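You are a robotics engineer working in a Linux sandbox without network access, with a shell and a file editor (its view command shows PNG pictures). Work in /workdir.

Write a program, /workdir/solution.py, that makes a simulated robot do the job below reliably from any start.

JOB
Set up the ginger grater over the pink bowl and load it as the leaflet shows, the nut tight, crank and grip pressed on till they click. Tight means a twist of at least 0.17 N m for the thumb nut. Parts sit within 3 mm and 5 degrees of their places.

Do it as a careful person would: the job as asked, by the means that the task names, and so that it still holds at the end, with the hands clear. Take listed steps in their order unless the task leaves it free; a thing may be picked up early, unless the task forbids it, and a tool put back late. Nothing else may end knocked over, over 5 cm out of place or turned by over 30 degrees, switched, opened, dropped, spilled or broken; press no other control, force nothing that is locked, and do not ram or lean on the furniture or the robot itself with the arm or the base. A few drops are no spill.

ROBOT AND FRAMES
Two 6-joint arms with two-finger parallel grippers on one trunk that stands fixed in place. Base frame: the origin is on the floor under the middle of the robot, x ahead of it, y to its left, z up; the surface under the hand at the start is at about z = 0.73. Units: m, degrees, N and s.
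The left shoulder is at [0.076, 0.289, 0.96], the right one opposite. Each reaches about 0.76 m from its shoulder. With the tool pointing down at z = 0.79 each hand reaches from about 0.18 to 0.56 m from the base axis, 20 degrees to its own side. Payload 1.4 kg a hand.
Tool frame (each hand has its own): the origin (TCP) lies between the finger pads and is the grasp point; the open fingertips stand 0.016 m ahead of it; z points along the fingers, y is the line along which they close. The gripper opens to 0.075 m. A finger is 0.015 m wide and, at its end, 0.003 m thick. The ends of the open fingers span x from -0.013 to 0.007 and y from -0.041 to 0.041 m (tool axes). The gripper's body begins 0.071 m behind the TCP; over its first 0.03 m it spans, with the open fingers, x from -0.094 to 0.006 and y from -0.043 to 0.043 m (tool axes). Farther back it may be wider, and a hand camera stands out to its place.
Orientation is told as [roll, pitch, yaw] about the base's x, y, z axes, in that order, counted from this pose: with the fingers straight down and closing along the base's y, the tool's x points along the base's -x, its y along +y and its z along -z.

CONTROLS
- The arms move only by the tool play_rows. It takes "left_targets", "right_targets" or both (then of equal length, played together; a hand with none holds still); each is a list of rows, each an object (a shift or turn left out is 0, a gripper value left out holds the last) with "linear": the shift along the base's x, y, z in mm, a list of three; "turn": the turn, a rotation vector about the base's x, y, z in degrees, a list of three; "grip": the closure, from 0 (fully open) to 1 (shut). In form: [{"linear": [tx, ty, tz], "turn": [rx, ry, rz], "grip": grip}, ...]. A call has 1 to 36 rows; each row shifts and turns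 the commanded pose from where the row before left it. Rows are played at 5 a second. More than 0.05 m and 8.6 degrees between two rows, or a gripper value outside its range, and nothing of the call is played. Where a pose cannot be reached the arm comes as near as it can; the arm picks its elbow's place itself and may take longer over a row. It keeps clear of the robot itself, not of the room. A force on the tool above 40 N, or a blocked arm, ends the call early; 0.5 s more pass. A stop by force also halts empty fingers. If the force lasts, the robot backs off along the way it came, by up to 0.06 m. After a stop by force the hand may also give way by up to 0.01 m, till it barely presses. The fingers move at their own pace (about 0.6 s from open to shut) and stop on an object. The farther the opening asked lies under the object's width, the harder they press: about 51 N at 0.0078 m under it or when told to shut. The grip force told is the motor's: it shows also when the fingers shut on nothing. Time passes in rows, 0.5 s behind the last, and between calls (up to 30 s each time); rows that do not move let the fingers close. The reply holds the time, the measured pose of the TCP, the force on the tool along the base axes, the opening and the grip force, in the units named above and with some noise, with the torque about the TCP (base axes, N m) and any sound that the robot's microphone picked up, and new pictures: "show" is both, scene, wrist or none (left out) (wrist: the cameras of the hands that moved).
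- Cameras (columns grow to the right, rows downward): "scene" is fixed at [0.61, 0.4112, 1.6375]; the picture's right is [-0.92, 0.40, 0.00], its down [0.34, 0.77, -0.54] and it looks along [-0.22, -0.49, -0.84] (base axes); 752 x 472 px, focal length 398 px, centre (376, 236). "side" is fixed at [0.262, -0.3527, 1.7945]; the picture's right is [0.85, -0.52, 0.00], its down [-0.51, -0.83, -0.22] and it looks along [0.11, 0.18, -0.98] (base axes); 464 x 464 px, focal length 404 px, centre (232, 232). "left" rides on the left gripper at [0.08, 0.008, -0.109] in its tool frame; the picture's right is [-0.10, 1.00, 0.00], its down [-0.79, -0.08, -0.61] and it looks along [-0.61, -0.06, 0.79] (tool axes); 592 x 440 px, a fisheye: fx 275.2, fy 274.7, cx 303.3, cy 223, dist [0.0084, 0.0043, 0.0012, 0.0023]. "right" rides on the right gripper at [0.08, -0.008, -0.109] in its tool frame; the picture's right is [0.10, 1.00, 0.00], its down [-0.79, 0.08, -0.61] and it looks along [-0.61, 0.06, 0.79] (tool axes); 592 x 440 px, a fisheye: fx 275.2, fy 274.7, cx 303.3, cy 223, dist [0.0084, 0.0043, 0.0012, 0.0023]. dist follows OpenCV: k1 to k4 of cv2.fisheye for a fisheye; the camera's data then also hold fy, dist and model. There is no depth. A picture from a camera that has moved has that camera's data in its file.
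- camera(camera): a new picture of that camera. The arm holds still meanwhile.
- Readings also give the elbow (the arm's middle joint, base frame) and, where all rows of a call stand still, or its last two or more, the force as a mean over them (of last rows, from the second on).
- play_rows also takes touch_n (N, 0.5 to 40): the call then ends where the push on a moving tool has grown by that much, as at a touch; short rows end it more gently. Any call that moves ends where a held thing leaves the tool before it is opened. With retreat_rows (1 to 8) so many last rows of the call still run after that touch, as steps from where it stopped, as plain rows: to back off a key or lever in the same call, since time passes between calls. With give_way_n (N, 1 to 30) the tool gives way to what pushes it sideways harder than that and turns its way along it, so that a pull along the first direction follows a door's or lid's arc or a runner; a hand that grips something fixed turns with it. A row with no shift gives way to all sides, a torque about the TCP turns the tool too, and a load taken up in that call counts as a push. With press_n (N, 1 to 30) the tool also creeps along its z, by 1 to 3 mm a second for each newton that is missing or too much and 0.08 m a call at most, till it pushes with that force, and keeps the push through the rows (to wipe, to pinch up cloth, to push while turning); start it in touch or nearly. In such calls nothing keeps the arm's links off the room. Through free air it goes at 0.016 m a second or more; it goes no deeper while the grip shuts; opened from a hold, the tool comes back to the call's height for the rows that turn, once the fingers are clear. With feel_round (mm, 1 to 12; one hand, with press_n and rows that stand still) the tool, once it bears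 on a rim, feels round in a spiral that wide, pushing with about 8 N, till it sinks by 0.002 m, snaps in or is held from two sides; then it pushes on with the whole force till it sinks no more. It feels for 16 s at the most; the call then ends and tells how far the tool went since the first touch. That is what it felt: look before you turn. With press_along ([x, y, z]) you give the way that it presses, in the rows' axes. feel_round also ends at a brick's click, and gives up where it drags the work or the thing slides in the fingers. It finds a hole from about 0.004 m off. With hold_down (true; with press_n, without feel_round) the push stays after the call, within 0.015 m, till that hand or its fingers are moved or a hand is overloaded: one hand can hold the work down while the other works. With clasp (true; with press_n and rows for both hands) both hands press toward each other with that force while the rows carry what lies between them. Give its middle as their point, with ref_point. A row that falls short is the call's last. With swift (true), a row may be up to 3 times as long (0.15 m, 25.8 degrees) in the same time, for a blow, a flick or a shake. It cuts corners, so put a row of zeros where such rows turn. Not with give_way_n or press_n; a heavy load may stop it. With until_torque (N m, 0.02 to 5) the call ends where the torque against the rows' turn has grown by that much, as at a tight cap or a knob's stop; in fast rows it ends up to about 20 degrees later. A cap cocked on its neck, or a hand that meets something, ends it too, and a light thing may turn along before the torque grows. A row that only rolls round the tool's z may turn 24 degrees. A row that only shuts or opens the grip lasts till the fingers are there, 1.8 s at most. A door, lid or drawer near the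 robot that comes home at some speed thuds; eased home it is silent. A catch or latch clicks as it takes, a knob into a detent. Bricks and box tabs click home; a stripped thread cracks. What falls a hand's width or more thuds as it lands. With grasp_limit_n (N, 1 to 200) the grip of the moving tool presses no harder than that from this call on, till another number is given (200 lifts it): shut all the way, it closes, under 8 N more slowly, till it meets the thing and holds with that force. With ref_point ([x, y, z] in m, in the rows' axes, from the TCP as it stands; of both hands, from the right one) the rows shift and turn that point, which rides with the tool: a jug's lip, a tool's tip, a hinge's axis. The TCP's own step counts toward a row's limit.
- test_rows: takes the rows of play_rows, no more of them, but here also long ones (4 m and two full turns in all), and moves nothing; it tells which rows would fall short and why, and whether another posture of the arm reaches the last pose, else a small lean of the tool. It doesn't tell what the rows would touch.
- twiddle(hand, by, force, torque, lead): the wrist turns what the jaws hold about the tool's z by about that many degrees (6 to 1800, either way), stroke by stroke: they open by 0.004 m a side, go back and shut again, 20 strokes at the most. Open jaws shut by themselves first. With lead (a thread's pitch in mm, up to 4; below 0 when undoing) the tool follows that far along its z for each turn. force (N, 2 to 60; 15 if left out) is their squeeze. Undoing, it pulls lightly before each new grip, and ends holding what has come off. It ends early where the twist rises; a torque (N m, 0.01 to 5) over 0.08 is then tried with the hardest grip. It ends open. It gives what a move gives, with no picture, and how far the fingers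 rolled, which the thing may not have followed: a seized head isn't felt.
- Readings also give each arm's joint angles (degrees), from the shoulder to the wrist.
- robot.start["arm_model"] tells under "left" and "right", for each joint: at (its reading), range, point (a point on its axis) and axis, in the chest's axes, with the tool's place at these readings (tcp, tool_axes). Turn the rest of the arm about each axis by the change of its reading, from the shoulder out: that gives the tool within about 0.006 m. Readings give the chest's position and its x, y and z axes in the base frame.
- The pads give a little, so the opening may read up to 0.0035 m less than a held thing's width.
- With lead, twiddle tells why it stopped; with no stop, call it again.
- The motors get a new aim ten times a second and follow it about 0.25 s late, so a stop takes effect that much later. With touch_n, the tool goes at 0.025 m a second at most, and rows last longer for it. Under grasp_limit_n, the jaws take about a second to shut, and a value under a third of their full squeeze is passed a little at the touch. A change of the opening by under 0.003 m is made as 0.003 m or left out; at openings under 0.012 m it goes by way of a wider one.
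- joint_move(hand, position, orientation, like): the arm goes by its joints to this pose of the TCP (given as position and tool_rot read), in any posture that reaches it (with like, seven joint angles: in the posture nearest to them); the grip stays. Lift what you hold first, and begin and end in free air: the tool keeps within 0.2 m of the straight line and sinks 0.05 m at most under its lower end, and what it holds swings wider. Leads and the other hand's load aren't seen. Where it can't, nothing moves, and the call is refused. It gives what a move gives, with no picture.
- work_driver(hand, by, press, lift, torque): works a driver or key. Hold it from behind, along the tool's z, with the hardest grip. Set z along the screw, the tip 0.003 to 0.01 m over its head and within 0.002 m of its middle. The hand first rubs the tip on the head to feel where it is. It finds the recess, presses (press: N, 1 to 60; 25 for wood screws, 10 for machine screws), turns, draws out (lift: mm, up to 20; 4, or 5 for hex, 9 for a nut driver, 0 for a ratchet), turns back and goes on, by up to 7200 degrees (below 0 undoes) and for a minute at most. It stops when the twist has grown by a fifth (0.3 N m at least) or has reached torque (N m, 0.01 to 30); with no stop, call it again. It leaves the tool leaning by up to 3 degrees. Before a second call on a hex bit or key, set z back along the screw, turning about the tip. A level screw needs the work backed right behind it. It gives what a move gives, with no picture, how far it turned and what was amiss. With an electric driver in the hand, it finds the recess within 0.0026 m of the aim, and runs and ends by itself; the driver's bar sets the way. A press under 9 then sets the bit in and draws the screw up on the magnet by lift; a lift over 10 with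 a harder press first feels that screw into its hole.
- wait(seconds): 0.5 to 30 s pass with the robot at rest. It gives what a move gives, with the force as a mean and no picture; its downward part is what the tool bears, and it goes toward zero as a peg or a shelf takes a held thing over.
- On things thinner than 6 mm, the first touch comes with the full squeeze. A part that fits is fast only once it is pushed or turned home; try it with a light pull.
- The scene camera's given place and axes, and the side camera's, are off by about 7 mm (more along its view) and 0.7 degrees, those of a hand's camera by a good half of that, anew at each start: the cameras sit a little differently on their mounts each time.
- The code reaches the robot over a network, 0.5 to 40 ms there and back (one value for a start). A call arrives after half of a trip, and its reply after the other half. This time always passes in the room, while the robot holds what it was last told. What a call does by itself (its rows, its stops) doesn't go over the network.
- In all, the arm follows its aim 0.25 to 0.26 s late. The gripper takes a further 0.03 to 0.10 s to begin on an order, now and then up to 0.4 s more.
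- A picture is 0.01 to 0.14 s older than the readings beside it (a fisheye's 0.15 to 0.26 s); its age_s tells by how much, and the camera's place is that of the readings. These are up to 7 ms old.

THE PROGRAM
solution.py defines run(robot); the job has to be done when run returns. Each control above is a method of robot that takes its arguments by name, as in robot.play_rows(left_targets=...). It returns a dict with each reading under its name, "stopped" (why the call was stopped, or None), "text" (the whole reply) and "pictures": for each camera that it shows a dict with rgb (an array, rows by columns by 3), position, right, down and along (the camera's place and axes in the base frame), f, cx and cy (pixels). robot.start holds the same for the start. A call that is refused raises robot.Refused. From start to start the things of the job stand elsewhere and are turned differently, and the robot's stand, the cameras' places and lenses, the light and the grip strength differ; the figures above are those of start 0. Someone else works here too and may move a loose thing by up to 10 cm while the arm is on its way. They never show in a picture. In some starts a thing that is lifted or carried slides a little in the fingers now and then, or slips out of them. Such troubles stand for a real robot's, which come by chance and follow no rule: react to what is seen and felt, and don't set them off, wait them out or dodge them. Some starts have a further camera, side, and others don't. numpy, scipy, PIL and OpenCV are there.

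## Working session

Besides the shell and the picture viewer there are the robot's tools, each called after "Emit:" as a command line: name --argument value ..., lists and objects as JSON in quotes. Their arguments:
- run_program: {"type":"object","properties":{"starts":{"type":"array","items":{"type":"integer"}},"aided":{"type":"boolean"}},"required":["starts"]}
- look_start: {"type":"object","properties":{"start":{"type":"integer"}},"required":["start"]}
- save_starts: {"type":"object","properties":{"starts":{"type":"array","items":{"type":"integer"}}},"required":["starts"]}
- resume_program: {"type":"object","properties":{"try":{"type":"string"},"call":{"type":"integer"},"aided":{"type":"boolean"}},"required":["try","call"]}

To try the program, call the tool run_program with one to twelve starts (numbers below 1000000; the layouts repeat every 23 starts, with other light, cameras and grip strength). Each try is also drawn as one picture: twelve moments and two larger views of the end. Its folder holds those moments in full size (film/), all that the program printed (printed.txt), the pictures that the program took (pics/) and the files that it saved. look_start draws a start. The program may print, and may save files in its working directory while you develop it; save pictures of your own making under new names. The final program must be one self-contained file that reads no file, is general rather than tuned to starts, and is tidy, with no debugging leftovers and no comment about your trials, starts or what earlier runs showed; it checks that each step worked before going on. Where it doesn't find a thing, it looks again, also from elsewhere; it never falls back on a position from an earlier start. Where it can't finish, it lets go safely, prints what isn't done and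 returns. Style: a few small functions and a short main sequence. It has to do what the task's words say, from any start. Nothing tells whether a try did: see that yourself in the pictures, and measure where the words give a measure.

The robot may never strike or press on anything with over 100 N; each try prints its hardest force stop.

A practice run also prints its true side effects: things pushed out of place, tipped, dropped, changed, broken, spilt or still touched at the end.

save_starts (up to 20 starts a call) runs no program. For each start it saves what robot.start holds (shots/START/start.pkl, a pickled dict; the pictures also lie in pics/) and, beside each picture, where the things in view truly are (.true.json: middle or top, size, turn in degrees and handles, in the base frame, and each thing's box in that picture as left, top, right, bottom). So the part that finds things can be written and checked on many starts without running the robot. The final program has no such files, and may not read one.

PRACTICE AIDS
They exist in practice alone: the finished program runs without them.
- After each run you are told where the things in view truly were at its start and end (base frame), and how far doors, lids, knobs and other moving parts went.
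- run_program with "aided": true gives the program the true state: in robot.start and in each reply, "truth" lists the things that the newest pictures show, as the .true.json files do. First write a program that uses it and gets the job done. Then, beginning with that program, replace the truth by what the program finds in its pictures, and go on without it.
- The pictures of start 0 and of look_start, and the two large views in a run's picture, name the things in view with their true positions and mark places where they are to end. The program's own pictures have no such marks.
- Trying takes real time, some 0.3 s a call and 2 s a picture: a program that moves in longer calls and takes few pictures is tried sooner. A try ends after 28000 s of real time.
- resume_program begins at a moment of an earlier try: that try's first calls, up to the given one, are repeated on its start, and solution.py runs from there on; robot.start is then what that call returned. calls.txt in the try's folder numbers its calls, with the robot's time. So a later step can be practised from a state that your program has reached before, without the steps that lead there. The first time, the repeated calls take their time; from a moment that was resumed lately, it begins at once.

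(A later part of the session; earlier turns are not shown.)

```bash
cd /workdir && cat src/50_world.py src/60_arm.py
```

```text
# ---------------------------------------------------------------- where everything is

STATES, SEEN = 6 * 26, 0.55
HELD, LYING = spread(3, 6), spread(6, 6, 0.3, 0.5, 0.5, 8)


class Frame:
    """A pose that hangs on another one. One Kalman filter keeps the errors of all frames."""

    def __init__(self, parent, place, doubt):
        self.world = parent.world
        self.slot = slice(6 * len(self.world.frames), 6 * len(self.world.frames) + 6)
        self.world.frames.append(self)
        self.put(parent, place, doubt)

    @property
    def pose(self):
        return self.parent.pose @ self.place

    def own_slopes(self):
        return np.eye(6)

    def slopes(self):
        """The frame's step, in its own axes, for each of the filter's errors."""
        slopes = carry(inv(self.place)) @ self.parent.slopes()
        slopes[:, self.slot] += self.own_slopes()
        return slopes

    def slopes_from(self, other):
        return self.slopes() - carry(inv(self.pose) @ other.pose) @ other.slopes()

    def correct(self, step):
        self.place = self.place @ from_step(step)

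    def loosen(self, doubt):
        self.world.doubt[self.slot, self.slot] += doubt

    def put(self, parent, place, doubt):
        self.parent, self.place = parent, place
        self.world.doubt[self.slot] = self.world.doubt[:, self.slot] = 0
        self.loosen(doubt)

    def hang_on(self, parent):
        change = np.eye(STATES)
        change[self.slot] = self.slopes_from(parent)
        self.world.doubt = change @ self.world.doubt @ change.T
        self.parent, self.place = parent, inv(parent.pose) @ self.pose


class Thing(Frame):
    """It hangs on the world while it lies loose, on an arm while it is held, and on another thing once it is fitted."""

    def __init__(self, world, name, kind):
        self.name, self.kind, self.shape, self.known = name, kind, kind.shape, False
        super().__init__(world, EYE, spread(0))

    @property
    def middle(self):
        return at(self.pose, self.shape.middle)

    def in_own_axes(self, doubt):
        """Takes a doubt about the thing's middle, in the room's axes."""
        matrix = carry(inv(self.pose) @ shift(*self.middle))
        return matrix @ doubt @ matrix.T

    def loosen(self, doubt):
        super().loosen(self.in_own_axes(doubt))


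class World:
    pose = EYE

    def __init__(self, robot):
        self.robot, self.world, self.frames, self.doubt = robot, self, [], np.zeros((STATES, STATES))
        self.chance, self.reply, self.sounds = np.random.default_rng(0), robot.start, ""
        self.arms = self.left, self.right = Arm(self, "left"), Arm(self, "right")
        self.left.other, self.right.other = self.right, self.left
        kinds = dict(base=BASE, bowl=BOWL, drum=DRUM, cradle=CRADLE, housing=HOUSING, column=COLUMN, pusher=PUSHER,
                     crank=CRANK, ginger=GINGER, second_ginger=GINGER, nut=NUT, grip=GRIP, hopper=HOPPER)
        self.things = [Thing(self, name, kind) for name, kind in kinds.items()]
        self.__dict__.update({thing.name: thing for thing in self.things})

    def slopes(self):
        return np.zeros((6, STATES))


def blockers_for(eye, things, arms):
    """The shapes, placed in the camera's frame, that may stand between a camera pose and some things."""
    placed = [(t.shape, t.pose) for t in things[0].world.things if t.known and t not in things and t.kind not in (HOPPER, CRADLE)]
    placed += [(shape, arm.pose @ place) for arm in arms for shape, place in arm.fingers() + [(PALM, EYE)]]
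    line = np.vstack([np.linspace(eye[:3, 3], t.middle, 20) for t in things])
    cone = np.hstack([np.linspace(0, norm(t.shape.half), 20) for t in things])
    return [(shape, inv(eye) @ pose) for shape, pose in placed
            if (norm(line - at(pose, shape.middle)) - cone).min() < norm(shape.half)]


def best_fit(view, group, guess, doubt, blockers):
    """Fits from as many starts as the doubt calls for."""
    steps = np.random.default_rng(0).multivariate_normal(np.zeros(6), doubt, 16, check_valid="ignore")
    starts = [guess, guess] + [guess @ from_step(step) for step in steps]
    corners = group[0][0].corners
    moves = view.project(at(np.array(starts), corners)) - view.project(at(guess, corners))
    slip, warp = np.sqrt((moves.mean(1) ** 2).mean()), moves.std(1).mean()
    fits = []
    for start, reaches in zip(starts[:int(min(2 + 3 * warp, 12))], itertools.cycle([(4, 3, 2), (8, 5, 3, 2)])):
        fits.append(fit(view, group, guess, doubt, start, min(4 * slip, 60) * (slip > 1.5), blockers, reaches))
        if fits[-1].merit > 0.88:
            break
    return max(fits, key=lambda found: found.merit)


def picture_noise(view, shape, pose):
    """What a fit leaves in doubt, however many edges it has."""
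    distance, ray = norm(at(pose, shape.middle)), unit(inv(pose)[:3, 3] - shape.middle)
    blur = 0.25 * distance / view.focal[0]
    noise = spread(blur, np.degrees(blur / norm(shape.half)))
    noise[:3, :3] += np.outer(ray, ray) * (0.7 * blur * distance / norm(shape.half)) ** 2
    return noise


def observe(view, thing, *company):
    """Corrects the filter by what a picture shows of a thing, or of several as one body."""
    world, camera = thing.world, view.camera
    guess, slopes = inv(camera.pose) @ thing.pose, thing.slopes_from(camera)
    group = [(t.shape, inv(thing.pose) @ t.pose) for t in (thing, *company)]
    blockers = blockers_for(camera.pose, [thing, *company], world.arms)
    doubt = slopes @ world.doubt @ slopes.T + picture_noise(view, thing.shape, guess) + spread(1, 0.5) * bool(company)
    found = best_fit(view, group, guess, doubt, blockers)
    if found.merit < 0.8 and not company:
        upset = HELD if thing.parent in world.arms else LYING if thing.parent is world else spread(2.5, 3)
        second = best_fit(view, group, guess, doubt + thing.in_own_axes(upset), blockers)
        if second.merit > max(found.merit + 0.1, SEEN):
            thing.loosen(upset)
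            found, doubt = second, doubt + thing.in_own_axes(upset)
    if found.score > SEEN:
        gain = world.doubt @ slopes.T @ inv(doubt)
        world.doubt = world.doubt - gain @ (doubt - inv(found.information + inv(doubt))) @ gain.T
        world.doubt = (world.doubt + world.doubt.T) / 2
        for goal in (found.pose, guess @ from_step(slopes @ gain @ to_step(inv(guess) @ found.pose))):
            errors = gain @ to_step(inv(thing.pose) @ camera.pose @ goal)
            for frame in world.frames:
                frame.correct(errors[frame.slot])
    return found


# ---------------------------------------------------------------- moving the arms

MOUNT = {"left": from_step([80.2, 7.94, -108.6, -28.45, -31.37, 91.77]),
         "right": from_step([80.1, -7.85, -108.6, -30.56, -27.72, 81.11])}
PLAY = np.array([0.15, 0.2, 0.2, 0.7, 0.7, 0.7])
FRICTION = np.array([0.1, 0.3, 0.25, 0.2, 0.15, 0.15])


class Arm(Frame):
    """The frame of a tool. The soft joints have an aim and a reading, and truly stand an error off the reading."""

    def __init__(self, world, side):
        super().__init__(Frame(world, shift(*SHOULDER[side]), spread(4, 0.7)), EYE, spread(1, 1, 1, 2.2, 2.2, 2.7))
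        self.side, self.error, self.camera = side, np.zeros(6), Frame(self, MOUNT[side], spread(0))
        self.aim = self.read = self.reading()
        self.follow()

    def reading(self):
        roll, pitch, yaw = self.world.reply[self.side + "_tool_rot"]
        position = np.multiply(self.world.reply[self.side + "_position"], 1000)
        return joints_for(self.side, shift(*position) @ turn("z", yaw) @ turn("y", pitch) @ turn("x", roll) @ turn("y", 180))

    def follow(self):
        before, self.read, self.width = self.read, self.reading(), self.world.reply[self.side + "_width"] * 1000
        self.loosen(spread(*PLAY) * min(abs(self.read - before).max() / 60, 1))
        self.correct(0)

    def own_slopes(self):
        return joint_slopes(self.side, self.read + self.error)

    def correct(self, step):
        self.error = self.error + step
        self.place = shift(*-SHOULDER[self.side]) @ links(self.side, self.read + self.error)[-1]

    def links(self, joints):
        return self.parent.pose @ shift(*-SHOULDER[self.side]) @ np.array(links(self.side, joints + self.error))

    def joints_for(self, tool):
        return joints_for(self.side, shift(*SHOULDER[self.side]) @ inv(self.parent.pose) @ tool) - self.error

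    def strain(self, joints, force, point=(0, 0, 10)):
        """How far the aim has to lead the joints for a point of the tool to push with a force."""
        *frames, tool = self.links(joints)
        point = tool[..., :3, :3] @ point + tool[..., :3, 3]
        return np.stack([(np.cross(point - frame[..., :3, 3], force) * frame[..., :3, axis]).sum(-1)
                         for frame, axis in zip(frames, (2, 1, 1, 1, 2, 0))], -1) / STIFFNESS

    def fingers(self):
        return [(FINGER, np.diag([1, side, 1, 1]) @ shift(y=self.width / 2)) for side in (1, -1)]

    @property
    def held(self):
        return next((thing for thing in self.world.things if thing.parent is self), None)


def note(world, reply):
    """Takes in what a move gave."""
    world.reply = reply
    world.sounds += reply["text"]
    for arm in world.arms:
        arm.follow()
        arm.aim = arm.read if reply["stopped"] else arm.aim
    if reply["stopped"]:
        raise Setback(f"a move was stopped: {reply['stopped']}")


def rows_for(arm, path):
    tools = links(arm.side, path)[-1]
    return [dict(linear=(b - a)[:3, 3].tolist(), turn=to_step(b @ inv(a))[3:].tolist()) for a, b in zip(tools, tools[1:])]


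def drive(aims, pace=1.0, still=0):
    """Moves the aim of one arm, or of both, straight to new joint angles."""
    world = next(iter(aims)).world
    rough = [row for arm, aim in aims.items() for row in rows_for(arm, np.linspace(arm.aim, aim, 9))]
    count = int(8 * max(max(norm(row["linear"]) / 32, norm(row["turn"]) / 6.4) for row in rough) / pace) + 1
    shares = np.linspace(0, 1, count + 1)
    shares -= 0.04 * np.sin(2 * np.pi * shares) + 0.015 * np.sin(4 * np.pi * shares)
    rows = {arm: rows_for(arm, arm.aim + np.outer(shares, aim - arm.aim)) + [{}] * still for arm, aim in aims.items()}
    for first in range(0, count + still, 36):
        note(world, world.robot.play_rows(**{arm.side + "_targets": rows[arm][first:first + 36] for arm in aims}))
        for arm, aim in aims.items():
            arm.aim = arm.read if f"{arm.side} hand out of reach" in world.reply["text"] else aim


def set_jaws(arm, width, squeeze=200):
    rows = [dict(grip=float(np.clip(1 - width / 75, 0, 1))), {}]
    note(arm.world, arm.world.robot.play_rows(**{arm.side + "_targets": rows}, grasp_limit_n=squeeze))


def nudge(arm, tool, pace=0.25):
    """Moves the aim by as much as the tool is off a pose."""
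    drive({arm: arm.aim + arm.joints_for(tool) - arm.read}, pace)


def settle(arm, tool, tolerance=0.8, tries=4):
    for _ in range(tries):
        miss = to_step(inv(tool) @ arm.pose)
        if norm(miss[:3]) < tolerance and norm(miss[3:]) < 1.5 * tolerance:
            return
        nudge(arm, tool)


def glide(arm, tool, pace=0.3):
    """A short, straight move through free air."""
    goal = np.clip(arm.joints_for(tool), LOWEST - 1, HIGHEST + 1)
    drive({arm: goal + FRICTION * np.tanh((goal - arm.read) / 0.3)}, pace)


def photograph(arm):
    return View(arm.world.robot.camera(camera=arm.side)["pictures"][arm.side], arm.camera)


def calibrate_camera(arm):
    """Finds how the camera sits on the hand from its picture of the open fingers."""
    view, guess = photograph(arm), inv(MOUNT[arm.side])
    doubt = carry(MOUNT[arm.side]) @ spread(4, 4, 6, 0.3, 0.3, 0.3) @ carry(MOUNT[arm.side]).T
    fits = [fit(view, arm.fingers(), guess, doubt, shift(z=z) @ guess, 24, reaches=(8, 4, 2, 2)) for z in (-10, -5, 0, 5, 10)]
    arm.camera.place, arm.lens = inv(max(fits, key=lambda found: found.merit).pose), view
```

```bash
cd /workdir && cat src/65_plan.py src/67_grasps.py src/75_handle.py
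```

```text
# ---------------------------------------------------------------- keeping clear

def finger_balls():
    for z in (14.6, 9, 2, -7, -18, -32, -50):
        radius = np.interp(z, (-58, -40, -14.5, 12.5), (11.5, 8.3, 3.2, 1.4))
        for x in np.linspace(radius - 5.6 - 0.8 * max(12.5 - z, 0), 8 - radius, 4):
            yield from ((x, radius, z, radius, 0.5), (x, -radius, z, radius, -0.5))


HAND_BALLS = np.array([*finger_balls(), *((x, y, -73, 18, 0) for x in (-80, -56, -32, -8) for y in (-29, 0, 29)),
                       (20, 0, -135, 12, 0), (50, 0, -128, 10, 0), (85, 0, -116, 25, 0), (-44, 0, -112, 34, 0), (-44, 0, -166, 42, 0)])
ARM_BALLS = [(1, (0, 0, 170), 42), (1, (0, 0, 264), 52), *((2, (x, 0, 55), 45) for x in (60, 120, 180)), (3, (0, 0, 0), 48)]
TRUNK = Shape([box((-200, 165), both(440), (795, 868)), *(lathe([(860, 62), (1005, 62)], shift(60, y)) for y in (300, -300))])
FAR = 40.0


def hand_balls(tools, widths):
    centres = HAND_BALLS[:, :3] + np.multiply.outer(widths, np.outer(HAND_BALLS[:, 4], (0, 1, 0)))
    return at(tools, centres), HAND_BALLS[:, 3]


def arm_balls(arm, joints, widths, load=None):
    """Centres and radii of balls that fill the arm, and what it carries, at each set of joint angles."""
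    frames = arm.links(joints)
    balls = [(at(frames[link], [centre]), [radius]) for link, centre, radius in ARM_BALLS] + [hand_balls(frames[-1], widths)]
    if load:
        balls.append((at(frames[-1] @ load.place, load.kind.skin), np.full(len(load.kind.skin), 2)))
    return np.concatenate([centres for centres, _ in balls], -2), np.concatenate([radii for _, radii in balls])


def gap_to(placed, centres, radii):
    """For each set of balls, the least gap to any of the placed shapes."""
    points, sizes = centres.reshape(-1, 3), np.resize(radii, centres.size // 3)
    gaps = np.full(len(points), FAR)
    for shape, pose in placed:
        middle, reach = at(pose, shape.middle), abs(pose[:3, :3]) @ shape.half + FAR
        near = np.flatnonzero((abs(points[:, 0] - middle[0]) < reach[0] + sizes) & (abs(points[:, 1] - middle[1]) < reach[1] + sizes))
        local = at(inv(pose), points[near])
        gap = norm(np.maximum(abs(local - shape.middle) - shape.half, 0))
        close = gap - sizes[near] < 25
        gap[close] = np.maximum(gap[close], shape.gap(local[close]))
        gaps[near] = np.minimum(gaps[near], gap - sizes[near])
    return gaps.reshape(centres.shape[:-1]).min(-1)


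def obstacles(world, *ignored):
    return [(TRUNK, EYE)] + [(t.shape, t.pose) for t in world.things if t.known and t not in ignored]


def clearance(arm, joints):
    """For each set of joint angles, how far the arm and its load stay from everything."""
    centres, radii = arm_balls(arm, joints, arm.width, arm.held)
    others, sizes = arm_balls(arm.other, arm.other.read, arm.other.width)
    apart = cdist(centres.reshape(-1, 3), others).reshape(len(joints), -1, len(others)) - sizes
    return np.min([gap_to(obstacles(arm.world, arm.held), centres, radii), (apart.min(2) - radii).min(1) - 5,
                   (centres[..., 2] - radii).min(1) - TABLE], 0)


def waypoints(arm, ends):
    """Joint angles over the two ends of a way, and round about the line between them."""
    chance = arm.world.chance
    lifts = shift(*chance.uniform(20, 160, 50) * chance.normal((0, 0, 1), (0.3, 0.3, 0), (50, 3)).T)
    lifted = arm.joints_for(lifts @ np.tile(arm.links(ends)[-1], (25, 1, 1)) @ shift(z=-chance.exponential(25, 50)))
    between = ends[0] + chance.uniform(-0.2, 1.2, (300, 1)).clip(0, 1) * (ends[1] - ends[0])
    between += chance.uniform(3, 35, (300, 1)) * chance.normal((0, -0.5, 0, 0, 0, 0), 1, (300, 6))
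    return np.clip(np.vstack([lifted, between]), LOWEST + 3, HIGHEST - 3)


def route(arm, goal, margin=24):
    """Joint angles to pass through on the way to the goal."""
    ends = np.array([arm.read, goal])
    tight = clearance(arm, ends)

    def free(path):
        return clearance(arm, path) >= np.minimum((tight - 3 + margin / 40 * cdist(path, ends, "chebyshev")).min(1), margin)

    nodes = waypoints(arm, ends)
    nodes = np.vstack([ends, nodes[free(nodes)][:130]])
    lengths, tried = cdist(nodes, nodes) + 15, set()
    for _ in range(500):
        cost, toward = dijkstra(lengths, indices=1, return_predecessors=True)
        if np.isinf(cost[0]):
            break
        stops = [0]
        while stops[-1] != 1:
            stops.append(toward[stops[-1]])
        for a, b in zip(stops, stops[1:]):
            if (a, b) not in tried and not free(np.linspace(nodes[a], nodes[b], 4 + int(norm(nodes[a] - nodes[b]) / 2.5))).all():
                lengths[[a, b]] += 3
                lengths[a, b] = lengths[b, a] = np.inf
                break
            tried.add((a, b))
        else:
            return nodes[stops[1:]]
    if margin < 10:
        raise Setback(f"the {arm.side} arm has no free way")
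    return route(arm, goal, margin - 8)


def travel(arm, goal):
    for joints in route(arm, goal):
        drive({arm: joints}, 0.7 if arm.held else 1, still=1)
        if abs(arm.read - joints).max() > 5:
            arm.aim = arm.read
            raise Setback(f"the {arm.side} arm was held up")


def rest(arm):
    joints = np.array([math.copysign(20, SHOULDER[arm.side][1]), -10, 110, 65, 0, 0])
    if abs(arm.read - joints).max() > 3:
        travel(arm, joints)


def viewpoints(arm, target, things, across, nearest):
    """Joint angles from which the arm's camera sees much of the things, looking across the given directions; best first."""
    low, high, chance = np.array([-180, 110, -180, nearest, -30, -35]), np.array([180, 180, 180, nearest + 200, -8, 35]), arm.world.chance

    def rate(draws):
        bearing, lean, roll, distance, up, aside = (low + (high - low) * draws).T
        eyes = (shift(*target) @ turn("z", bearing) @ turn("y", lean) @ turn("z", roll)
                @ shift(z=-distance) @ turn("x", up) @ turn("y", aside))
        joints = arm.joints_for(eyes @ inv(arm.camera.place))
        marks = sum(1.5 * np.log(norm(np.cross(unit(target - eyes[:, :3, 3]), way)) + 0.1) for way in across)
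        marks = marks - np.log(distance) - norm(joints - arm.read) / 400 - 99
        fine = slack(joints) > 4
        marks[fine] += 99 + np.minimum(clearance(arm, joints[fine]) - 24, 0)
        return marks, joints, eyes

    def seen(eye):
        lines = [visible_lines(arm.lens, [(t.shape, EYE)], inv(eye) @ t.pose, blockers_for(eye, [t], [arm.other])) for t in things]
        return sum(np.log(weights.sum() + 1) for *_, weights, _ in lines)

    draws = chance.uniform(0, 1, (4000, 6))
    draws = draws[np.argsort(-rate(draws)[0])[:30]]
    for scale in np.geomspace(0.15, 0.04, 8):
        tries = np.clip(draws + np.linspace(0, scale, 16)[:, None, None] * chance.normal(0, (0.4, 1, 0.4, 2, 3, 3), (16, 30, 6)), 0, 1)
        draws = tries[rate(tries.reshape(-1, 6))[0].reshape(16, 30).argmax(0), np.arange(30)]
    found = [(mark + seen(eye), joints) for mark, joints, eye in zip(*rate(draws)) if mark > -14]
    return [joints for _, joints in sorted(found, key=lambda pair: -pair[0])]


def point_camera(arm, target, things=(), across=(), nearest=150):
    for joints in viewpoints(arm, target, things, across, nearest)[:5]:
        with contextlib.suppress(Setback):
            return travel(arm, joints)
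    raise Setback(f"the {arm.side} camera finds no place to look from")


# ---------------------------------------------------------------- choosing grasps

def opening(width):
    return np.minimum(width + 24, 75)


@functools.cache
def sound_grasps(kind):
    """Which of a kind's grasps keep the rest of the hand off the part."""
    gaps = [gap_to([(kind.shape, EYE)], *hand_balls(kind.grasps @ shift(z=-back), widths))
            for back, widths in ((0, kind.widths + 6), (0, opening(kind.widths)), (15, opening(kind.widths)))]
    return np.min(gaps, 0) > 1


def grasp_costs(arm, thing, poses, away, push=(0, 0, 0)):
    """How awkward it is to hold the thing, by pose, fold and grasp, and to move it away so far."""
    kind = thing.kind
    tools = (np.array(poses)[:, None] @ kind.folds)[:, :, None] @ kind.grasps
    costs = np.full(tools.shape[:3], np.inf)
    index = np.argwhere(sound_grasps(kind) & (tools[..., 2, 2] < 0.1))
    tools = tools[tuple(index.T)]
    joints = arm.joints_for(np.array([tools, tools @ shift(z=-45), shift(*away) @ tools]))
    strain = arm.strain(joints[0], push) if norm(push) else 0 * joints[0]
    room = np.minimum(slack(joints).min(0), slack(joints[0] + strain))
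    keep = room > 2
    if keep.any():
        centres, radii = arm_balls(arm, joints[:, keep].reshape(-1, 6), np.tile(opening(kind.widths[index[keep, 2]]), 3))
        gap = np.minimum(gap_to(obstacles(arm.world, thing), centres, radii), 4 * ((centres[..., 2] - 1.2 * radii).min(1) - TABLE))
        gap = gap.reshape(3, -1).min(0)
        tilt = np.degrees(np.arccos(np.clip(-tools[keep, 2, 2], -1, 1)))
        effort = norm(strain[keep]) / 15 if norm(push) else tilt / 45
        costs[tuple(index[keep].T)] = np.where(gap > 2.5, 10 / room[keep] + 12 / np.maximum(gap, 1) + effort ** 2, np.inf)
    return costs


def best_grasp(thing, costs):
    """The tool's place on the thing, and the width, for the least of costs by fold and grasp."""
    fold, grasp = np.unravel_index(costs.argmin(), costs.shape)
    return thing.kind.folds[fold] @ thing.kind.grasps[grasp], thing.kind.widths[grasp]


# ---------------------------------------------------------------- handling things

def look(arm, *things):
    """Takes a picture, and tells whether it shows the last of the things."""
    view, world = photograph(arm), arm.world
    grater = [t for t in world.things if t is world.base or isinstance(t.parent, Thing)]
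    together = list(dict.fromkeys(t for t in (*things, *grater) if t.parent is not arm))
    if things[0] in grater and len(together) > 1:
        observe(view, *together)
    return [observe(view, thing).score > SEEN for thing in things][-1]


def take_hold(arm, thing, grasp, width):
    set_jaws(arm, opening(width))
    travel(arm, arm.joints_for(thing.pose @ grasp @ shift(z=-50)))
    for back in (22, 0, 0):
        if not look(arm, thing):
            raise Setback(f"the {thing.name} is not where it was")
        glide(arm, thing.pose @ grasp @ shift(z=-back))
    settle(arm, thing.pose @ grasp)
    set_jaws(arm, 0, thing.kind.squeeze)
    if not -4.5 < arm.width - width < 3:
        raise Setback(f"the fingers did not close on the {thing.name}")


def pick(arm, thing, grasp, width):
    take_hold(arm, thing, grasp, width)
    thing.hang_on(arm)
    thing.loosen(spread(1.5, 3))
    glide(arm, shift(z=35) @ arm.pose)
    if not look(arm, thing):
        raise Setback(f"the {thing.name} is not seen in the hand")


def let_go(arm, parent):
    thing = arm.held
    drive({arm: arm.read}, 0.4)
    set_jaws(arm, arm.width + 16)
    if thing:
        thing.hang_on(parent)
    glide(arm, arm.pose @ shift(z=-45))


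class Seat:
    """Where a thing belongs on another one, and for how long a stretch it slides in."""

    def __init__(self, host, place, depth, push=6):
        self.host, self.place, self.depth, self.push = host, place, depth, push

    @property
    def pose(self):
        return self.host.pose @ self.place


def miss_of(thing, seat):
    return to_step(inv(seat.pose) @ thing.pose)


def over(thing, seat, height):
    """The pose of the tool that holds the thing so high over its seat."""
    return seat.pose @ shift(z=height) @ inv(thing.place)


def fetch(thing, seat, arms, allowed=True):
    options = []
    for arm in arms:
        costs = grasp_costs(arm, thing, [thing.pose], (0, 0, 35))[0]
        costs += np.where(allowed, grasp_costs(arm, thing, [seat.pose], seat.pose[:3, 2] * (seat.depth + 15))[0].min(0), np.inf)
        options.append((costs.min(), arm, *best_grasp(thing, costs)))
    cost, arm, grasp, width = min(options, key=lambda option: option[0])
    if np.isinf(cost):
        raise Setback(f"no grasp suits the {thing.name}")
    rest(arm.other)
    pick(arm, thing, grasp, width)
    return arm


def bring(arm, thing, seat):
    """Carries the held thing to just over its seat, and brings the other hand's camera to bear on the two."""
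    places = seat.place @ thing.kind.folds
    joints = arm.joints_for(seat.host.pose @ places @ shift(z=[[0], [seat.depth + 20]]) @ inv(thing.place))
    ease = np.minimum(slack(joints), 20).min(0) + gap_to(obstacles(arm.world, thing), *arm_balls(arm, joints[0], arm.width + 16))
    best = np.argmax(ease - norm(joints[0] - arm.read) / 20 + 100 * np.minimum(slack(joints).min(0) - 2, 0))
    seat.place = places[best]
    travel(arm, joints[1, best])
    watch(thing, seat, [arm])
    mouth = at(seat.pose, (0, 0, seat.depth + 8))
    point_camera(arm.other, mouth, [thing, seat.host], [seat.pose[:3, 2], unit(mouth - arm.camera.pose[:3, 3])])


def watch(thing, seat, arms):
    for arm in arms:
        look(arm, seat.host, thing)


def line_up(arm, thing, seat, height):
    for _ in range(8):
        miss = miss_of(thing, seat)
        if norm(miss[:2]) < 0.35 and abs(miss[2] - height) < 1 and norm(miss[3:]) < 0.5:
            return
        nudge(arm, over(thing, seat, height))


def slide_in(arm, thing, seat, until=0.0):
    """Moves the thing down its seat, harder and harder where it sticks. Tells how high it stayed."""
    push, height = 0.0, miss_of(thing, seat)[2]
    while push < seat.push:
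        step = 2.5 if height > seat.depth - 4 else 6
        goal = arm.joints_for(over(thing, seat, min(max(height - step, until - 1), height - 1)))
        drive({arm: goal + FRICTION * np.tanh((goal - arm.read) / 0.15) + arm.strain(goal, -push * seat.pose[:3, 2])}, 0.15)
        before, height = height, miss_of(thing, seat)[2]
        push = push + 2 if before - height < 0.8 else push
    return height


def insert(arm, thing, seat):
    bring(arm, thing, seat)
    watch(thing, seat, [arm.other])
    glide(arm, over(thing, seat, seat.depth + 5))
    watch(thing, seat, arm.world.arms)
    line_up(arm, thing, seat, seat.depth + 2)
    watch(thing, seat, arm.world.arms)
    line_up(arm, thing, seat, seat.depth + 1.5)
    slide_in(arm, thing, seat)
    watch(thing, seat, arm.world.arms)
```

```bash
cd /workdir && cat dev/hooks.py dev/m1.py dev/build.py dev/show.py dev/sub.py dev/t_plan.py dev/t_dbg.py dev/layouts.py L
```

```text
# ================= dev hooks
import pickle as _pk, time as _tm, base64 as _b64, zlib as _zl, traceback as _tb
np.set_printoptions(precision=1,suppress=True,linewidth=200)
class _D: moves=[]; n=0; k=0; depth=0; rec=[]; truth={}; f=None; world=None; snaps={}; t0=_tm.process_time()
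def _s(a):
    if isinstance(a,Thing): return a.name
    if isinstance(a,Arm): return a.side
    if isinstance(a,(float,np.floating)): return f'{a:.2f}'
    if isinstance(a,np.ndarray): return str(to_step(a) if a.shape==(4,4) else a if a.size<9 else '..').replace('  ',' ').replace('  ',' ')
    if isinstance(a,(list,tuple)): return '('+' '.join(map(_s,a))+')' if len(a)<7 else '..'
    return str(a) if isinstance(a,(str,int,bool,np.bool_,np.integer,type(None),Exception)) else '_'
def log(*a):
    _D.f.write(f'{_D.n:4d} '+' '*_D.depth+' '.join(map(_s,a))+'\n'); _D.f.flush()
class _Spy:
    def __init__(s,r): s.r=r; s.start=r.start; s.Refused=r.Refused; s.keep(r.start)
    def keep(s,r):
        for t in r.get('truth') or []: _D.truth[t['name']]=[u for u in r['truth'] if u['name']==t['name']]
        _D.now=r.get('truth') or []
    def __getattr__(s,k):
        def f(**kw):
            _D.n+=1; r=getattr(s.r,k)(**kw); s.keep(r); _D.k+=k=='camera'
            x=[l for l in r['text'].split('\n') if l and not l.startswith(('left_','right_','chest','t:','left joints','right joints'))]
            if k not in('camera','test_rows') and (x or r['stopped']): log('!!',k,str(r['stopped']),' | '.join(x))
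            return r
        return f
def _trace(name,result=False):
    g=globals().get(name)
    if g is None: return
    def f(*a,**k):
        log('>',name,*a); _D.depth+=1
        try:
            r=g(*a,**k)
            if result: log('=',r)
            return r
        except Setback as e:
            if not hasattr(e,'told'): e.told=1; log('SETBACK',e)
            raise
        finally: _D.depth-=1
    globals()[name]=f
_NAMES=dict(base='grater base',bowl='catch bowl',column='grater column',housing='drum housing',drum='grating drum',hopper='feed hopper',ginger='ginger chunk',second_ginger='ginger chunk',pusher='pusher',nut='thumb nut',crank='grater crank',grip='crank grip',cradle='drum cradle',leaflet='leaflet')
def _shape_name(s,w): return 'FINGER' if s is FINGER else 'PALM' if s is PALM else next(t.name for t in w.things if t.shape is s)
_vi=View.__init__
def _vinit(s,*a): _vi(s,*a); s.k=_D.k
View.__init__=_vinit
_drive=drive
def drive(aims,*a,**k):
    b={x:(x.aim,x.read) for x in aims}; _drive(aims,*a,**k)
    for x in aims: _D.moves.append((_D.n,x.side,*b[x],x.aim,x.read,x.world.reply['t']))
_observe=observe
def observe(view,thing,*a,**k):
    w=thing.world; g=inv(view.camera.pose)@thing.pose; sl=thing.slopes_from(view.camera); S=sl@w.doubt@sl.T
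    bl=[(_shape_name(s,w),p) for s,p in blockers_for(view.camera.pose,[thing],w.arms)]
    r=_observe(view,thing,*a,**k); d=to_step(inv(g)@r.pose); cam=getattr(view.camera.parent,'side','scene')
    if not a: _D.rec.append(dict(n=_D.n,k=view.k,cam=cam,name=thing.name,guess=g,pose=r.pose,score=r.score,support=r.support,doubt=S,blockers=bl))
    e=[thing.middle-np.array(t['centre'])*1000 for t in _D.now if t['name']==_NAMES.get(thing.name)]
    log('grp' if a else 'see',cam[0],thing,r.score,int(r.support),'d',d,'sd',np.sqrt(abs(np.diag(S)))[:3].max(),*(['err',min(e,key=norm)] if e else []))
    return r
def true_pose(thing,t):
    mid=shift(*np.array(t['centre'])*1000); n=thing.name; R=thing.kind.rests[0].copy(); z=R[2,3]; R[:3,3]=0
    P=mid@turn('z',t['yaw']+dict(drum=180,grip=180).get(n,0))@R@shift(*-thing.shape.middle); P[2,3]=TABLE+z
    return P
def from_truth(w):
    for th in w.things:
        ts=_D.truth.get(_NAMES[th.name]); i=int(th.name=='second_ginger')
        if ts and len(ts)>i and not th.known: th.put(w,true_pose(th,ts[i]),spread(2,2,.3,.5,.5,3)); th.known=True
def snap(w,tag):
    ix={id(f):i for i,f in enumerate(w.frames)}
    st=[{k:(ix.get(id(v),-1) if k=='parent' else v) for k,v in f.__dict__.items() if k=='parent' or isinstance(v,(np.ndarray,float,bool,int,np.bool_))} for f in w.frames]
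    _D.snaps[tag]=(_D.n,_pk.dumps((st,w.doubt,{k:v for k,v in w.__dict__.items() if isinstance(v,np.ndarray) and k!='doubt'}))); log('SNAP',tag,'cpu',_tm.process_time()-_D.t0,'t',w.reply['t'])
def restore(w,blob):
    st,w.doubt,more=_pk.loads(_zl.decompress(_b64.b64decode(blob))); w.__dict__.update(more)
    for f,d in zip(w.frames,st):
        f.__dict__.update(d); f.parent=w if d['parent']<0 else w.frames[d['parent']]
    for a in w.arms: a.lens=photograph(a)
def harness(body):
    def run(robot):
        _D.f=open('log.txt','w'); _D.n=_RESUME[0] if _RESUME else 0
        try: body(_Spy(robot))
        except Exception as e: log('CRASH',e if isinstance(e,Setback) else _tb.format_exc()); print('CRASH',repr(e)[:200])
        finally: log('END cpu',_tm.process_time()-_D.t0); _pk.dump((_D.rec,_D.snaps,_D.moves,_D.k),open('rec.pkl','wb'))
    return run
for _n in 'take_hold pick let_go fetch bring line_up insert travel set_jaws'.split(): _trace(_n)
for _n in 'slide_in miss_of'.split(): _trace(_n,True)
def miss_of(thing,seat):
    m=to_step(inv(seat.pose)@thing.pose); a=thing.parent
    log('miss',np.array2string(m,precision=2),*(['F',-wrench(a)[:3]@seat.pose[:3,2]] if isinstance(a,Arm) else [])); return m
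def wrench(a):
    T=links(a.side,a.read)[-1]; J=np.kron(np.eye(2),T[:3,:3])@joint_slopes(a.side,a.read); J[:3]=np.degrees(J[:3])
    return np.linalg.solve(J.T,STIFFNESS*(a.aim-a.read))/np.repeat([1,100],3)
def begin(robot):
    w=World(robot)
    if _RESUME: restore(w,_RESUME[1]); return w
    from_truth(w)
    for a in w.arms: rest(a)
    for a in w.arms: calibrate_camera(a); log('mount',inv(MOUNT[a.side])@a.camera.place)
    robot.camera(camera='scene'); from_truth(w)
    for a in w.arms:
        point_camera(a,w.base.middle,[w.base],nearest=260); look(a,w.base); rest(a)
    snap(w,'begin'); return w
@harness
def run(robot):
    w=begin(robot)
    for th,seat in ((w.bowl,Seat(w.base,shift(-39,0,15.7),3,4)),(w.column,Seat(w.base,shift(60,-11,15.7),15.3)),(w.housing,Seat(w.column,shift(-5.5,11,52),18)),(w.hopper,Seat(w.housing,shift(-1.5,0,83.6),13.4))):
        if th.parent is not w: continue
        a=fetch(th,seat,w.arms); insert(a,th,seat); let_go(a,seat.host); watch(th,seat,w.arms); miss_of(th,seat); snap(w,th.name)
    for a in w.arms: rest(a)
"""build.py [dev main] [run snap]"""
import glob,sys,pickle,base64,zlib
src=''.join(open(f).read() for f in sorted(glob.glob('/workdir/src/[0-9]*.py')))
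if len(sys.argv)>1:
    res=None
    if len(sys.argv)>2:
        d=glob.glob(f'/workdir/runs/{sys.argv[2]}')[0]; n,b=pickle.load(open(d+'/rec.pkl','rb'))[1][sys.argv[3]]
        res=(n,base64.b64encode(zlib.compress(b)).decode()); print('resume',d,'call',n)
    src+=f'\n_RESUME={res!r}\n'+open('/workdir/dev/hooks.py').read()+open(f'/workdir/dev/{sys.argv[1]}.py').read()
open('/workdir/solution.py','w').write(src.rstrip()+'\n'); compile(src,'s','exec')
"""show.py run [n or n:name or a-b ...]"""
from load import *
K=dict(base=BASE,bowl=BOWL,drum=DRUM,cradle=CRADLE,housing=HOUSING,column=COLUMN,pusher=PUSHER,crank=CRANK,ginger=GINGER,second_ginger=GINGER,nut=NUT,grip=GRIP,hopper=HOPPER)
if 'LEAFLET' in globals(): K['leaflet']=LEAFLET
SH=dict({k:v.shape for k,v in K.items()},FINGER=FINGER,PALM=PALM)
@functools.cache
def last(d):
    R=pickle.load(open(d+'/rec.pkl','rb')); return R[3] if len(R)>3 else R[0][-1]['k']
def picture(d,n,cam):
    fs=sorted((f[:-4] for f in glob.glob(d+'/pics/*.png') if '/000_' not in f),key=lambda f:int(f.split('/')[-1].split('_')[0]))
    f=fs[n-1+len(fs)-last(d)] if n else f'{d}/pics/000_{cam}'; p=json.load(open(f+'.json')); p['rgb']=cv2.imread(f+'.png')[...,::-1].copy(); return p
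if __name__=='__main__':
    d=glob.glob('/workdir/runs/'+sys.argv[1])[0]; rec=pickle.load(open(d+'/rec.pkl','rb'))[0]; ims=[]; N=int(os.environ.get('N',330)); pad=int(os.environ.get('PAD',14))
    for a in sys.argv[2:]:
        rng,_,name=a.partition(':'); lo,_,hi=rng.partition('-')
        for r in rec:
            if int(lo)<=r['n']<=int(hi or lo) and r['name'].startswith(name):
                v=View(picture(d,r['k'],r['cam']),None)
                ims.append(overlay(v,[([(SH[r['name']],EYE)],r[os.environ.get('WHICH','pose')])],n=N,pad=pad,blockers=[(SH[s],p) for s,p in r['blockers'] if s in SH],text=f"{r['n']} {r['name']} {r['score']:.2f}"))
    sheet(ims,min(len(ims),1330//N))
import glob
def sub(f,a,b):
    f=glob.glob(f'/workdir/src/{f}*')[0] if f[0].isdigit() else '/workdir/dev/'+f
    s=open(f).read(); assert s.count(a)==1,(f,s.count(a),a); open(f,'w').write(s.replace(a,b))
def redef(f,name,code):
    import re
    f=glob.glob(f'/workdir/src/{f}*')[0]; s=open(f).read()
    m=re.search(r'^(def|class) '+name+r'\b.*?\n\n\n',s,re.S|re.M); assert m,name
    open(f,'w').write(s[:m.start()]+(code.strip('\n')+'\n\n\n' if code.strip() else '')+s[m.end():])
from load import *
import layouts
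_RESUME=None
exec(open('hooks.py').read()); _D.f=open('/dev/null','w')
class R: Refused=Exception
def world(i):
    r=R(); r.start=pickle.load(open(f'../shots/{i}/start.pkl','rb')); r.start['truth']=layouts.truth(i); _D.truth={}
    w=World(_Spy(r)); from_truth(w)
    for a in w.arms: a.lens=View(r.start['pictures'][a.side],a.camera)
    return w
if __name__=='__main__':
    w=world(14)
    for t in w.things:
        if len(t.kind.grasps):
            t0=time.time(); c=[grasp_costs(a,t,[t.pose],(0,0,35)) for a in w.arms]
            print(t.name,len(t.kind.skin),sound_grasps(t.kind).reshape(-1,36).sum(1),[(np.isfinite(x).sum(),x.min().round(1)) for x in c],round(time.time()-t0,2))
    t0=time.time(); j=viewpoint(w.left,w.column.middle,[w.column],[(0,0,1)]); print(j,time.time()-t0); print(route(w.left,j),time.time()-t0)
    # truth conventions
    P=pics('005*')
    for name,i in (('crank',14),('grip',22),('drum',38)):
        p=P[i]; w=world(6); a=getattr(w,p['cam']); w.reply=p['read']; [b.follow() for b in w.arms]; th=getattr(w,name); v=View(p,a.camera)
        for k,rest_ in enumerate(th.kind.rests):
          for yaw in (0,90,180,270):
            t=tru(p,_NAMES[name]); Rr=rest_.copy(); Rr[:3,3]=0
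            g=inv(a.camera.pose)@shift(*np.array(t['centre'])*1000)@turn('z',t['yaw']+yaw)@Rr@shift(*-th.shape.middle); t0=time.time()
            print(name,k,yaw,round(best_fit(v,th.shape,g,spread(8,4),[]).score,2),round(time.time()-t0,2))
from t_plan import *
import zlib,base64
def state(run,tag,n=None):
    d=glob.glob(f'../runs/{run}')[0]; R_=pickle.load(open(d+'/rec.pkl','rb')); w=world(int(d.split('start')[1])%23)
    globals()['photograph']=lambda a:a.lens; restore.__globals__['photograph']=lambda a:a.lens
    restore(w,base64.b64encode(zlib.compress(R_[1][tag][1])))
    for m in R_[2] if n else []:
        if m[0]<=n: a=getattr(w,m[1]); a.aim,a.read=m[4],m[5]; a.correct(0)
    return w,R_
if __name__=='__main__':
    w,_=state('014*','bowl'); R_=pickle.load(open(glob.glob('../runs/017*/rec.pkl')[0],'rb'))
    for m in R_[2]: a=getattr(w,m[1]); a.aim,a.read=m[4],m[5]; a.correct(0)
    w.column.put(w,w.base.pose@shift(60,-11,50),spread(0)); w.column.hang_on(w.left)
    m=at(w.base.pose,(60,-11,39)); print(w.left.read,w.left.camera.pose[:3,3],m)
    t0=time.time(); V=viewpoints(w.right,m,[w.column,w.base],[(0,0,1),unit(m-w.left.camera.pose[:3,3])],150); print(len(V),time.time()-t0)
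    for j in V[:8]:
        F=w.right.links(j); t0=time.time()
        print(j,(F[-1]@w.right.camera.place)[:3,3]-m,clearance(w.right,j[None]),end=' ')
        try: print(len(route(w.right,j)),round(time.time()-t0,2))
        except Setback as e: print(e,round(time.time()-t0,2))
import json,glob,cv2,numpy as np,pickle
def truth(i):
    d={}
    for f in sorted(glob.glob(f'/workdir/shots/{i}/pics/*.true.json')):
        for t in json.load(open(f))['things']:
            d[(t['name'],tuple(t['centre']))]=t
    return list(d.values())
if __name__=='__main__':
    ims=[]
    for i in range(24):
        S=230; im=np.full((200,330,3),255,np.uint8)
        f=lambda x,y:(int(160-y*S),int(215-x*S))
        T=truth(i)
        for t in T:
            c=t['centre']; s=t['size']; a=np.radians(t['yaw'])
            if t['name']=='grating drum': s=[.117,.057]
            pts=[f(c[0]+np.cos(a)*u*s[0]/2-np.sin(a)*v*s[1]/2,c[1]+np.sin(a)*u*s[0]/2+np.cos(a)*v*s[1]/2) for u,v in((1,1),(1,-1),(-1,-1),(-1,1))]
            cv2.polylines(im,[np.array(pts)],True,(0,0,200))
            if 'base' in t['name'] or 'hous' in t['name']: cv2.line(im,pts[0],pts[1],(255,0,0),2)
            cv2.putText(im,t['name'].split()[-1][:3],f(c[0],c[1]+.03),0,0.33,(0,0,0))
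        for y in(.3,-.3): cv2.circle(im,f(.06,y),int(.55*S),(0,200,0))
        cv2.putText(im,str(i),(2,14),0,.5,(0,0,0)); im[0]=0; im[:,0]=0
        ims.append(im)
        s=pickle.load(open(f'/workdir/shots/{i}/start.pkl','rb'))
        print(i,len(T),s['left_position'],s['right_position'],s['chest position'][2],[(t['name'],t['centre'],t['yaw']) for t in T if t['name'].split()[-1] not in 'bowl column housing drum hopper chunk pusher nut crank grip cradle'.split()],{(t['name'][-5:],t['tilt']) for t in T if t['tilt']})
    cv2.imwrite('/workdir/v/a.png',np.vstack([np.hstack(ims[i:i+4]) for i in range(0,24,4)]))
#!/bin/bash
# L run [from [to]] : compact log
awk -v a=${2:-0} -v b=${3:-99999} '!($1+0>0) || ($1>=a && $1<=b)' /workdir/runs/$1*/log.txt | grep -v "${X:-> travel\|set_jaws\|> bring\|> take_hold\|> insert}" | sed 's/  */ /g; s/\[ /[/g; s/ \]/]/g' | cut -c1-${C:-150}
```

```bash
cd /workdir && cat dev/load.py; ls runs v old | head -80; ls runs/019*; ls runs/019*/film
```

```text
import glob,pickle,sys,time,os,json
if os.path.exists('/workdir/v/a.png'): os.remove('/workdir/v/a.png')
_src=''.join(open(f).read() for f in sorted(glob.glob('/workdir/src/[0-8]*.py')))
open('/tmp/_lib.py','w').write(_src)
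exec(compile(_src,'/tmp/_lib.py','exec'))
np.set_printoptions(precision=2,suppress=True,linewidth=170)
def sheet(ims,w,f='/workdir/v/a.png'):
    ims=list(ims)
    while len(ims)%w: ims.append(np.zeros_like(ims[0]))
    cv2.imwrite(f,np.vstack([np.hstack(ims[i:i+w]) for i in range(0,len(ims),w)]))
def overlay(view,items,n=500,pad=8,gamma=.7,roi=None,blockers=(),text=''):
    px=[visible_lines(view,g,p,blockers)[1] for g,p in items]
    a=np.vstack(px) if roi is None else roi
    if len(a)==0: a=np.array([[0,0],[591,439.]])
    c=(a.min(0)+a.max(0))/2; s=(a.max(0)-a.min(0)).max()+2*pad; k=n/s
    M=np.array([[-k,0,n/2+k*c[0]],[0,-k,n/2+k*c[1]]])
    im=cv2.warpAffine(view.rgb,M,(n,n),flags=cv2.INTER_CUBIC).astype(np.float32)
    im=np.ascontiguousarray((np.clip(im/max(np.percentile(im,99.5),1),0,1)**gamma*255).astype(np.uint8)[...,::-1])
    for q,col in zip(px,[(0,255,0),(255,255,0),(255,0,0),(0,255,255)]*5):
        for u in q@M[:,:2].T+M[:,2]: cv2.circle(im,(int(u[0]*16),int(u[1]*16)),14,col,-1,cv2.LINE_AA,4)
    cv2.putText(im,text,(3,14),0,.45,(255,60,0),1,cv2.LINE_AA)
    return im
def pics(run): return pickle.load(open(glob.glob(f'/workdir/runs/{run}/pics.pkl')[0],'rb'))
def tru(p,name):
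    t=[t for t in p['truth'] if name in t['name']]
    return t[-1] if t else None
old:
dev1
src1

runs:
003_start4
004_start14
005_start6
006_start14
007_start29
008_start14
009_start1
010_start0
010_start12
010_start15
010_start3
010_start8
010_start9
011_start6
012_start0
012_start1
012_start3
012_start4
013_start14
014_start14
015_start1
015_start14
016_start14
017_start14
018_start14
019_start14

v:
b.png
calls.txt
film
film.png
log.txt
pics
printed.txt
rec.pkl
solution.py
00_60s.png
01_72s.png
02_86s.png
03_97s.png
04_108s.png
05_123s.png
06_147s.png
07_165s.png
08_186s.png
09_208s.png
10_232s.png
11_249s.png
```

View /workdir/start0/pics/000_scene.png

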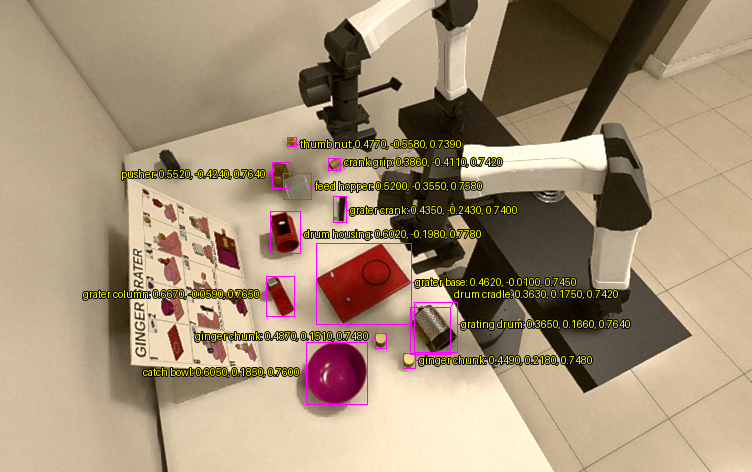

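```bash
cd /workdir && cat > /tmp/a.py <<'E'
import pickle,glob,numpy as np
np.set_printoptions(precision=2,suppress=True,linewidth=200)
M=pickle.load(open(glob.glob('runs/019*/rec.pkl')[0],'rb'))[2]
k=0
for n,side,a0,r0,a,r,t in M:
    if abs(a-a0).max()<3 and 100<n<125:
        print(n,side[0],'e0',a0-r0,'da',a-a0,'dr',r-r0)
import matplotlib
E
python3 /tmp/a.py 2>&1 | cut -c1-170 | head -30
```

```text
101 l e0 [ 0.06  1.43  0.82 -1.65 -0.6  -0.06] da [-0.06 -1.43 -0.82  1.65  0.6   0.06] dr [ 0.07 -0.33  0.34 -0.04  0.03  0.37]
115 r e0 [ 0.28  0.15 -0.1   0.18 -0.51  0.62] da [ 0.08 -0.48 -0.35  0.22 -0.24  0.17] dr [ 0.26 -0.12 -0.06  0.08 -0.22  0.17]
116 r e0 [ 0.11 -0.21 -0.39  0.33 -0.53  0.62] da [ 0.04 -0.05 -0.21  0.18 -0.39  0.47] dr [-0.21 -0.07 -0.28  0.32 -0.16  0.2 ]
Traceback (most recent call last):
  File "/tmp/a.py", line 8, in <module>
    import matplotlib
ModuleNotFoundError: No module named 'matplotlib'
```

```bash
cd /workdir && cat > /tmp/a.py <<'E'
import pickle,glob,numpy as np,cv2
np.set_printoptions(precision=2,suppress=True,linewidth=200)
M=[]
for f in glob.glob('runs/01[4-9]*/rec.pkl'):
    R=pickle.load(open(f,'rb'))
    if len(R)>2: M+=R[2]
print(len(M))
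ims=[]
for row in range(2):
  for j in range(6):
    im=np.full((220,220,3),255,np.uint8); S=80
    cv2.line(im,(110,0),(110,220),(200,200,200));cv2.line(im,(0,110),(220,110),(200,200,200))
    for n,side,a0,r0,a,r,t in M:
        x,y=((a-r0)[j],(r-r0)[j]) if row==0 else (np.tanh((r-r0)[j]/1.3)*1.3,(a-r)[j])
        cv2.circle(im,(int(110+x*S),int(110-y*S)),1,(0,0,255) if side=='left' else (255,0,0),-1) if abs(x)<5 and abs(y)<5 else 0
    im[0]=0; im[:,0]=0; ims.append(im)
cv2.imwrite('v/a.png',np.vstack([np.hstack(ims[:6]),np.hstack(ims[6:])]))
for n,side,a0,r0,a,r,t in M[-75:-55]:
    if abs(a-a0).max()<3: print(n,side[0],'e0',a0-r0,'da',a-a0,'dr',r-r0)
E
python3 /tmp/a.py 2>&1 | cut -c1-170 | head -30
```

```text
148
180 r e0 [-0.12  0.25 -0.47  0.28  0.33  0.2 ] da [-0.16  0.06  0.07 -0.29  0.23  0.11] dr [-0.11  0.    0.33 -0.58  0.45 -0.06]
181 r e0 [-0.16  0.31 -0.72  0.57  0.11  0.38] da [-0.05  0.05 -0.26  0.29 -0.22  0.18] dr [-0.11 -0.03  0.08  0.27 -0.07  0.25]
182 r e0 [-0.1   0.39 -1.06  0.6  -0.04  0.3 ] da [ 0.06  0.08 -0.34  0.02 -0.15 -0.07] dr [ 0.08  0.23 -0.6   0.16 -0.07  0.04]
183 r e0 [-0.13  0.24 -0.8   0.45 -0.11  0.19] da [-0.02 -0.15  0.26 -0.14 -0.08 -0.11] dr [ 0.01 -0.1   0.38 -0.45 -0.27 -0.02]
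184 r e0 [-0.16  0.19 -0.93  0.76  0.08  0.11] da [-0.04 -0.05 -0.13  0.31  0.2  -0.09] dr [-0.12  0.07 -0.48  0.76  0.07 -0.04]
185 r e0 [-0.08  0.08 -0.57  0.31  0.21  0.06] da [ 0.08 -0.12  0.36 -0.45  0.13 -0.05] dr [ 0.14 -0.02  0.05 -0.36  0.06 -0.22]
186 r e0 [-0.15 -0.03 -0.27  0.22  0.28  0.23] da [-0.06 -0.1   0.3  -0.09  0.07  0.17] dr [ 0.05 -0.07  0.92 -0.59  0.16  0.19]
187 r e0 [-0.25 -0.06 -0.89  0.72  0.18  0.21] da [-0.11 -0.03 -0.62  0.5  -0.09 -0.02] dr [-0.09  0.05 -0.85  0.7  -0.04 -0.11]
190 r e0 [-0.27 -0.14 -0.66  0.52  0.13  0.29] da [-0.01 -0.14  0.41 -0.57 -0.2   0.1 ] dr [-0.14 -0.41  0.78 -0.92  0.01  0.04]
191 r e0 [-0.14  0.12 -1.03  0.87 -0.08  0.36] da [ 0.34  0.39  1.4  -1.19 -0.27 -0.23] dr [ 0.24  0.16  1.18 -0.75 -0.37 -0.03]
192 r e0 [-0.04  0.35 -0.81  0.43  0.02  0.16] da [-0.12 -0.33  2.45 -2.37  0.25  0.04] dr [-0.01  0.03  2.21 -2.3  -0.08  0.07]
193 r e0 [-0.15 -0.   -0.58  0.36  0.35  0.12] da [ 0.01 -0.04  1.09 -1.1   0.02 -0.05] dr [ 0.01 -0.18  0.35 -0.31  0.01 -0.02]
194 r e0 [-0.14  0.14  0.16 -0.43  0.36  0.09] da [0.   0.85 0.13 0.32 0.13 0.02] dr [-0.03 -0.29  0.61 -0.48  0.18 -0.16]
195 r e0 [-0.11  1.28 -0.32  0.37  0.31  0.27] da [0.02 0.65 0.32 0.5  0.04 0.08] dr [-0.03  0.11 -0.16  0.16 -0.12 -0.1 ]
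198 r e0 [-0.07  1.82  0.16  0.71  0.47  0.45] da [ 0.07 -1.82 -0.16 -0.71 -0.47 -0.45] dr [ 0.08 -0.3   0.38 -0.36 -0.14 -0.27]
```

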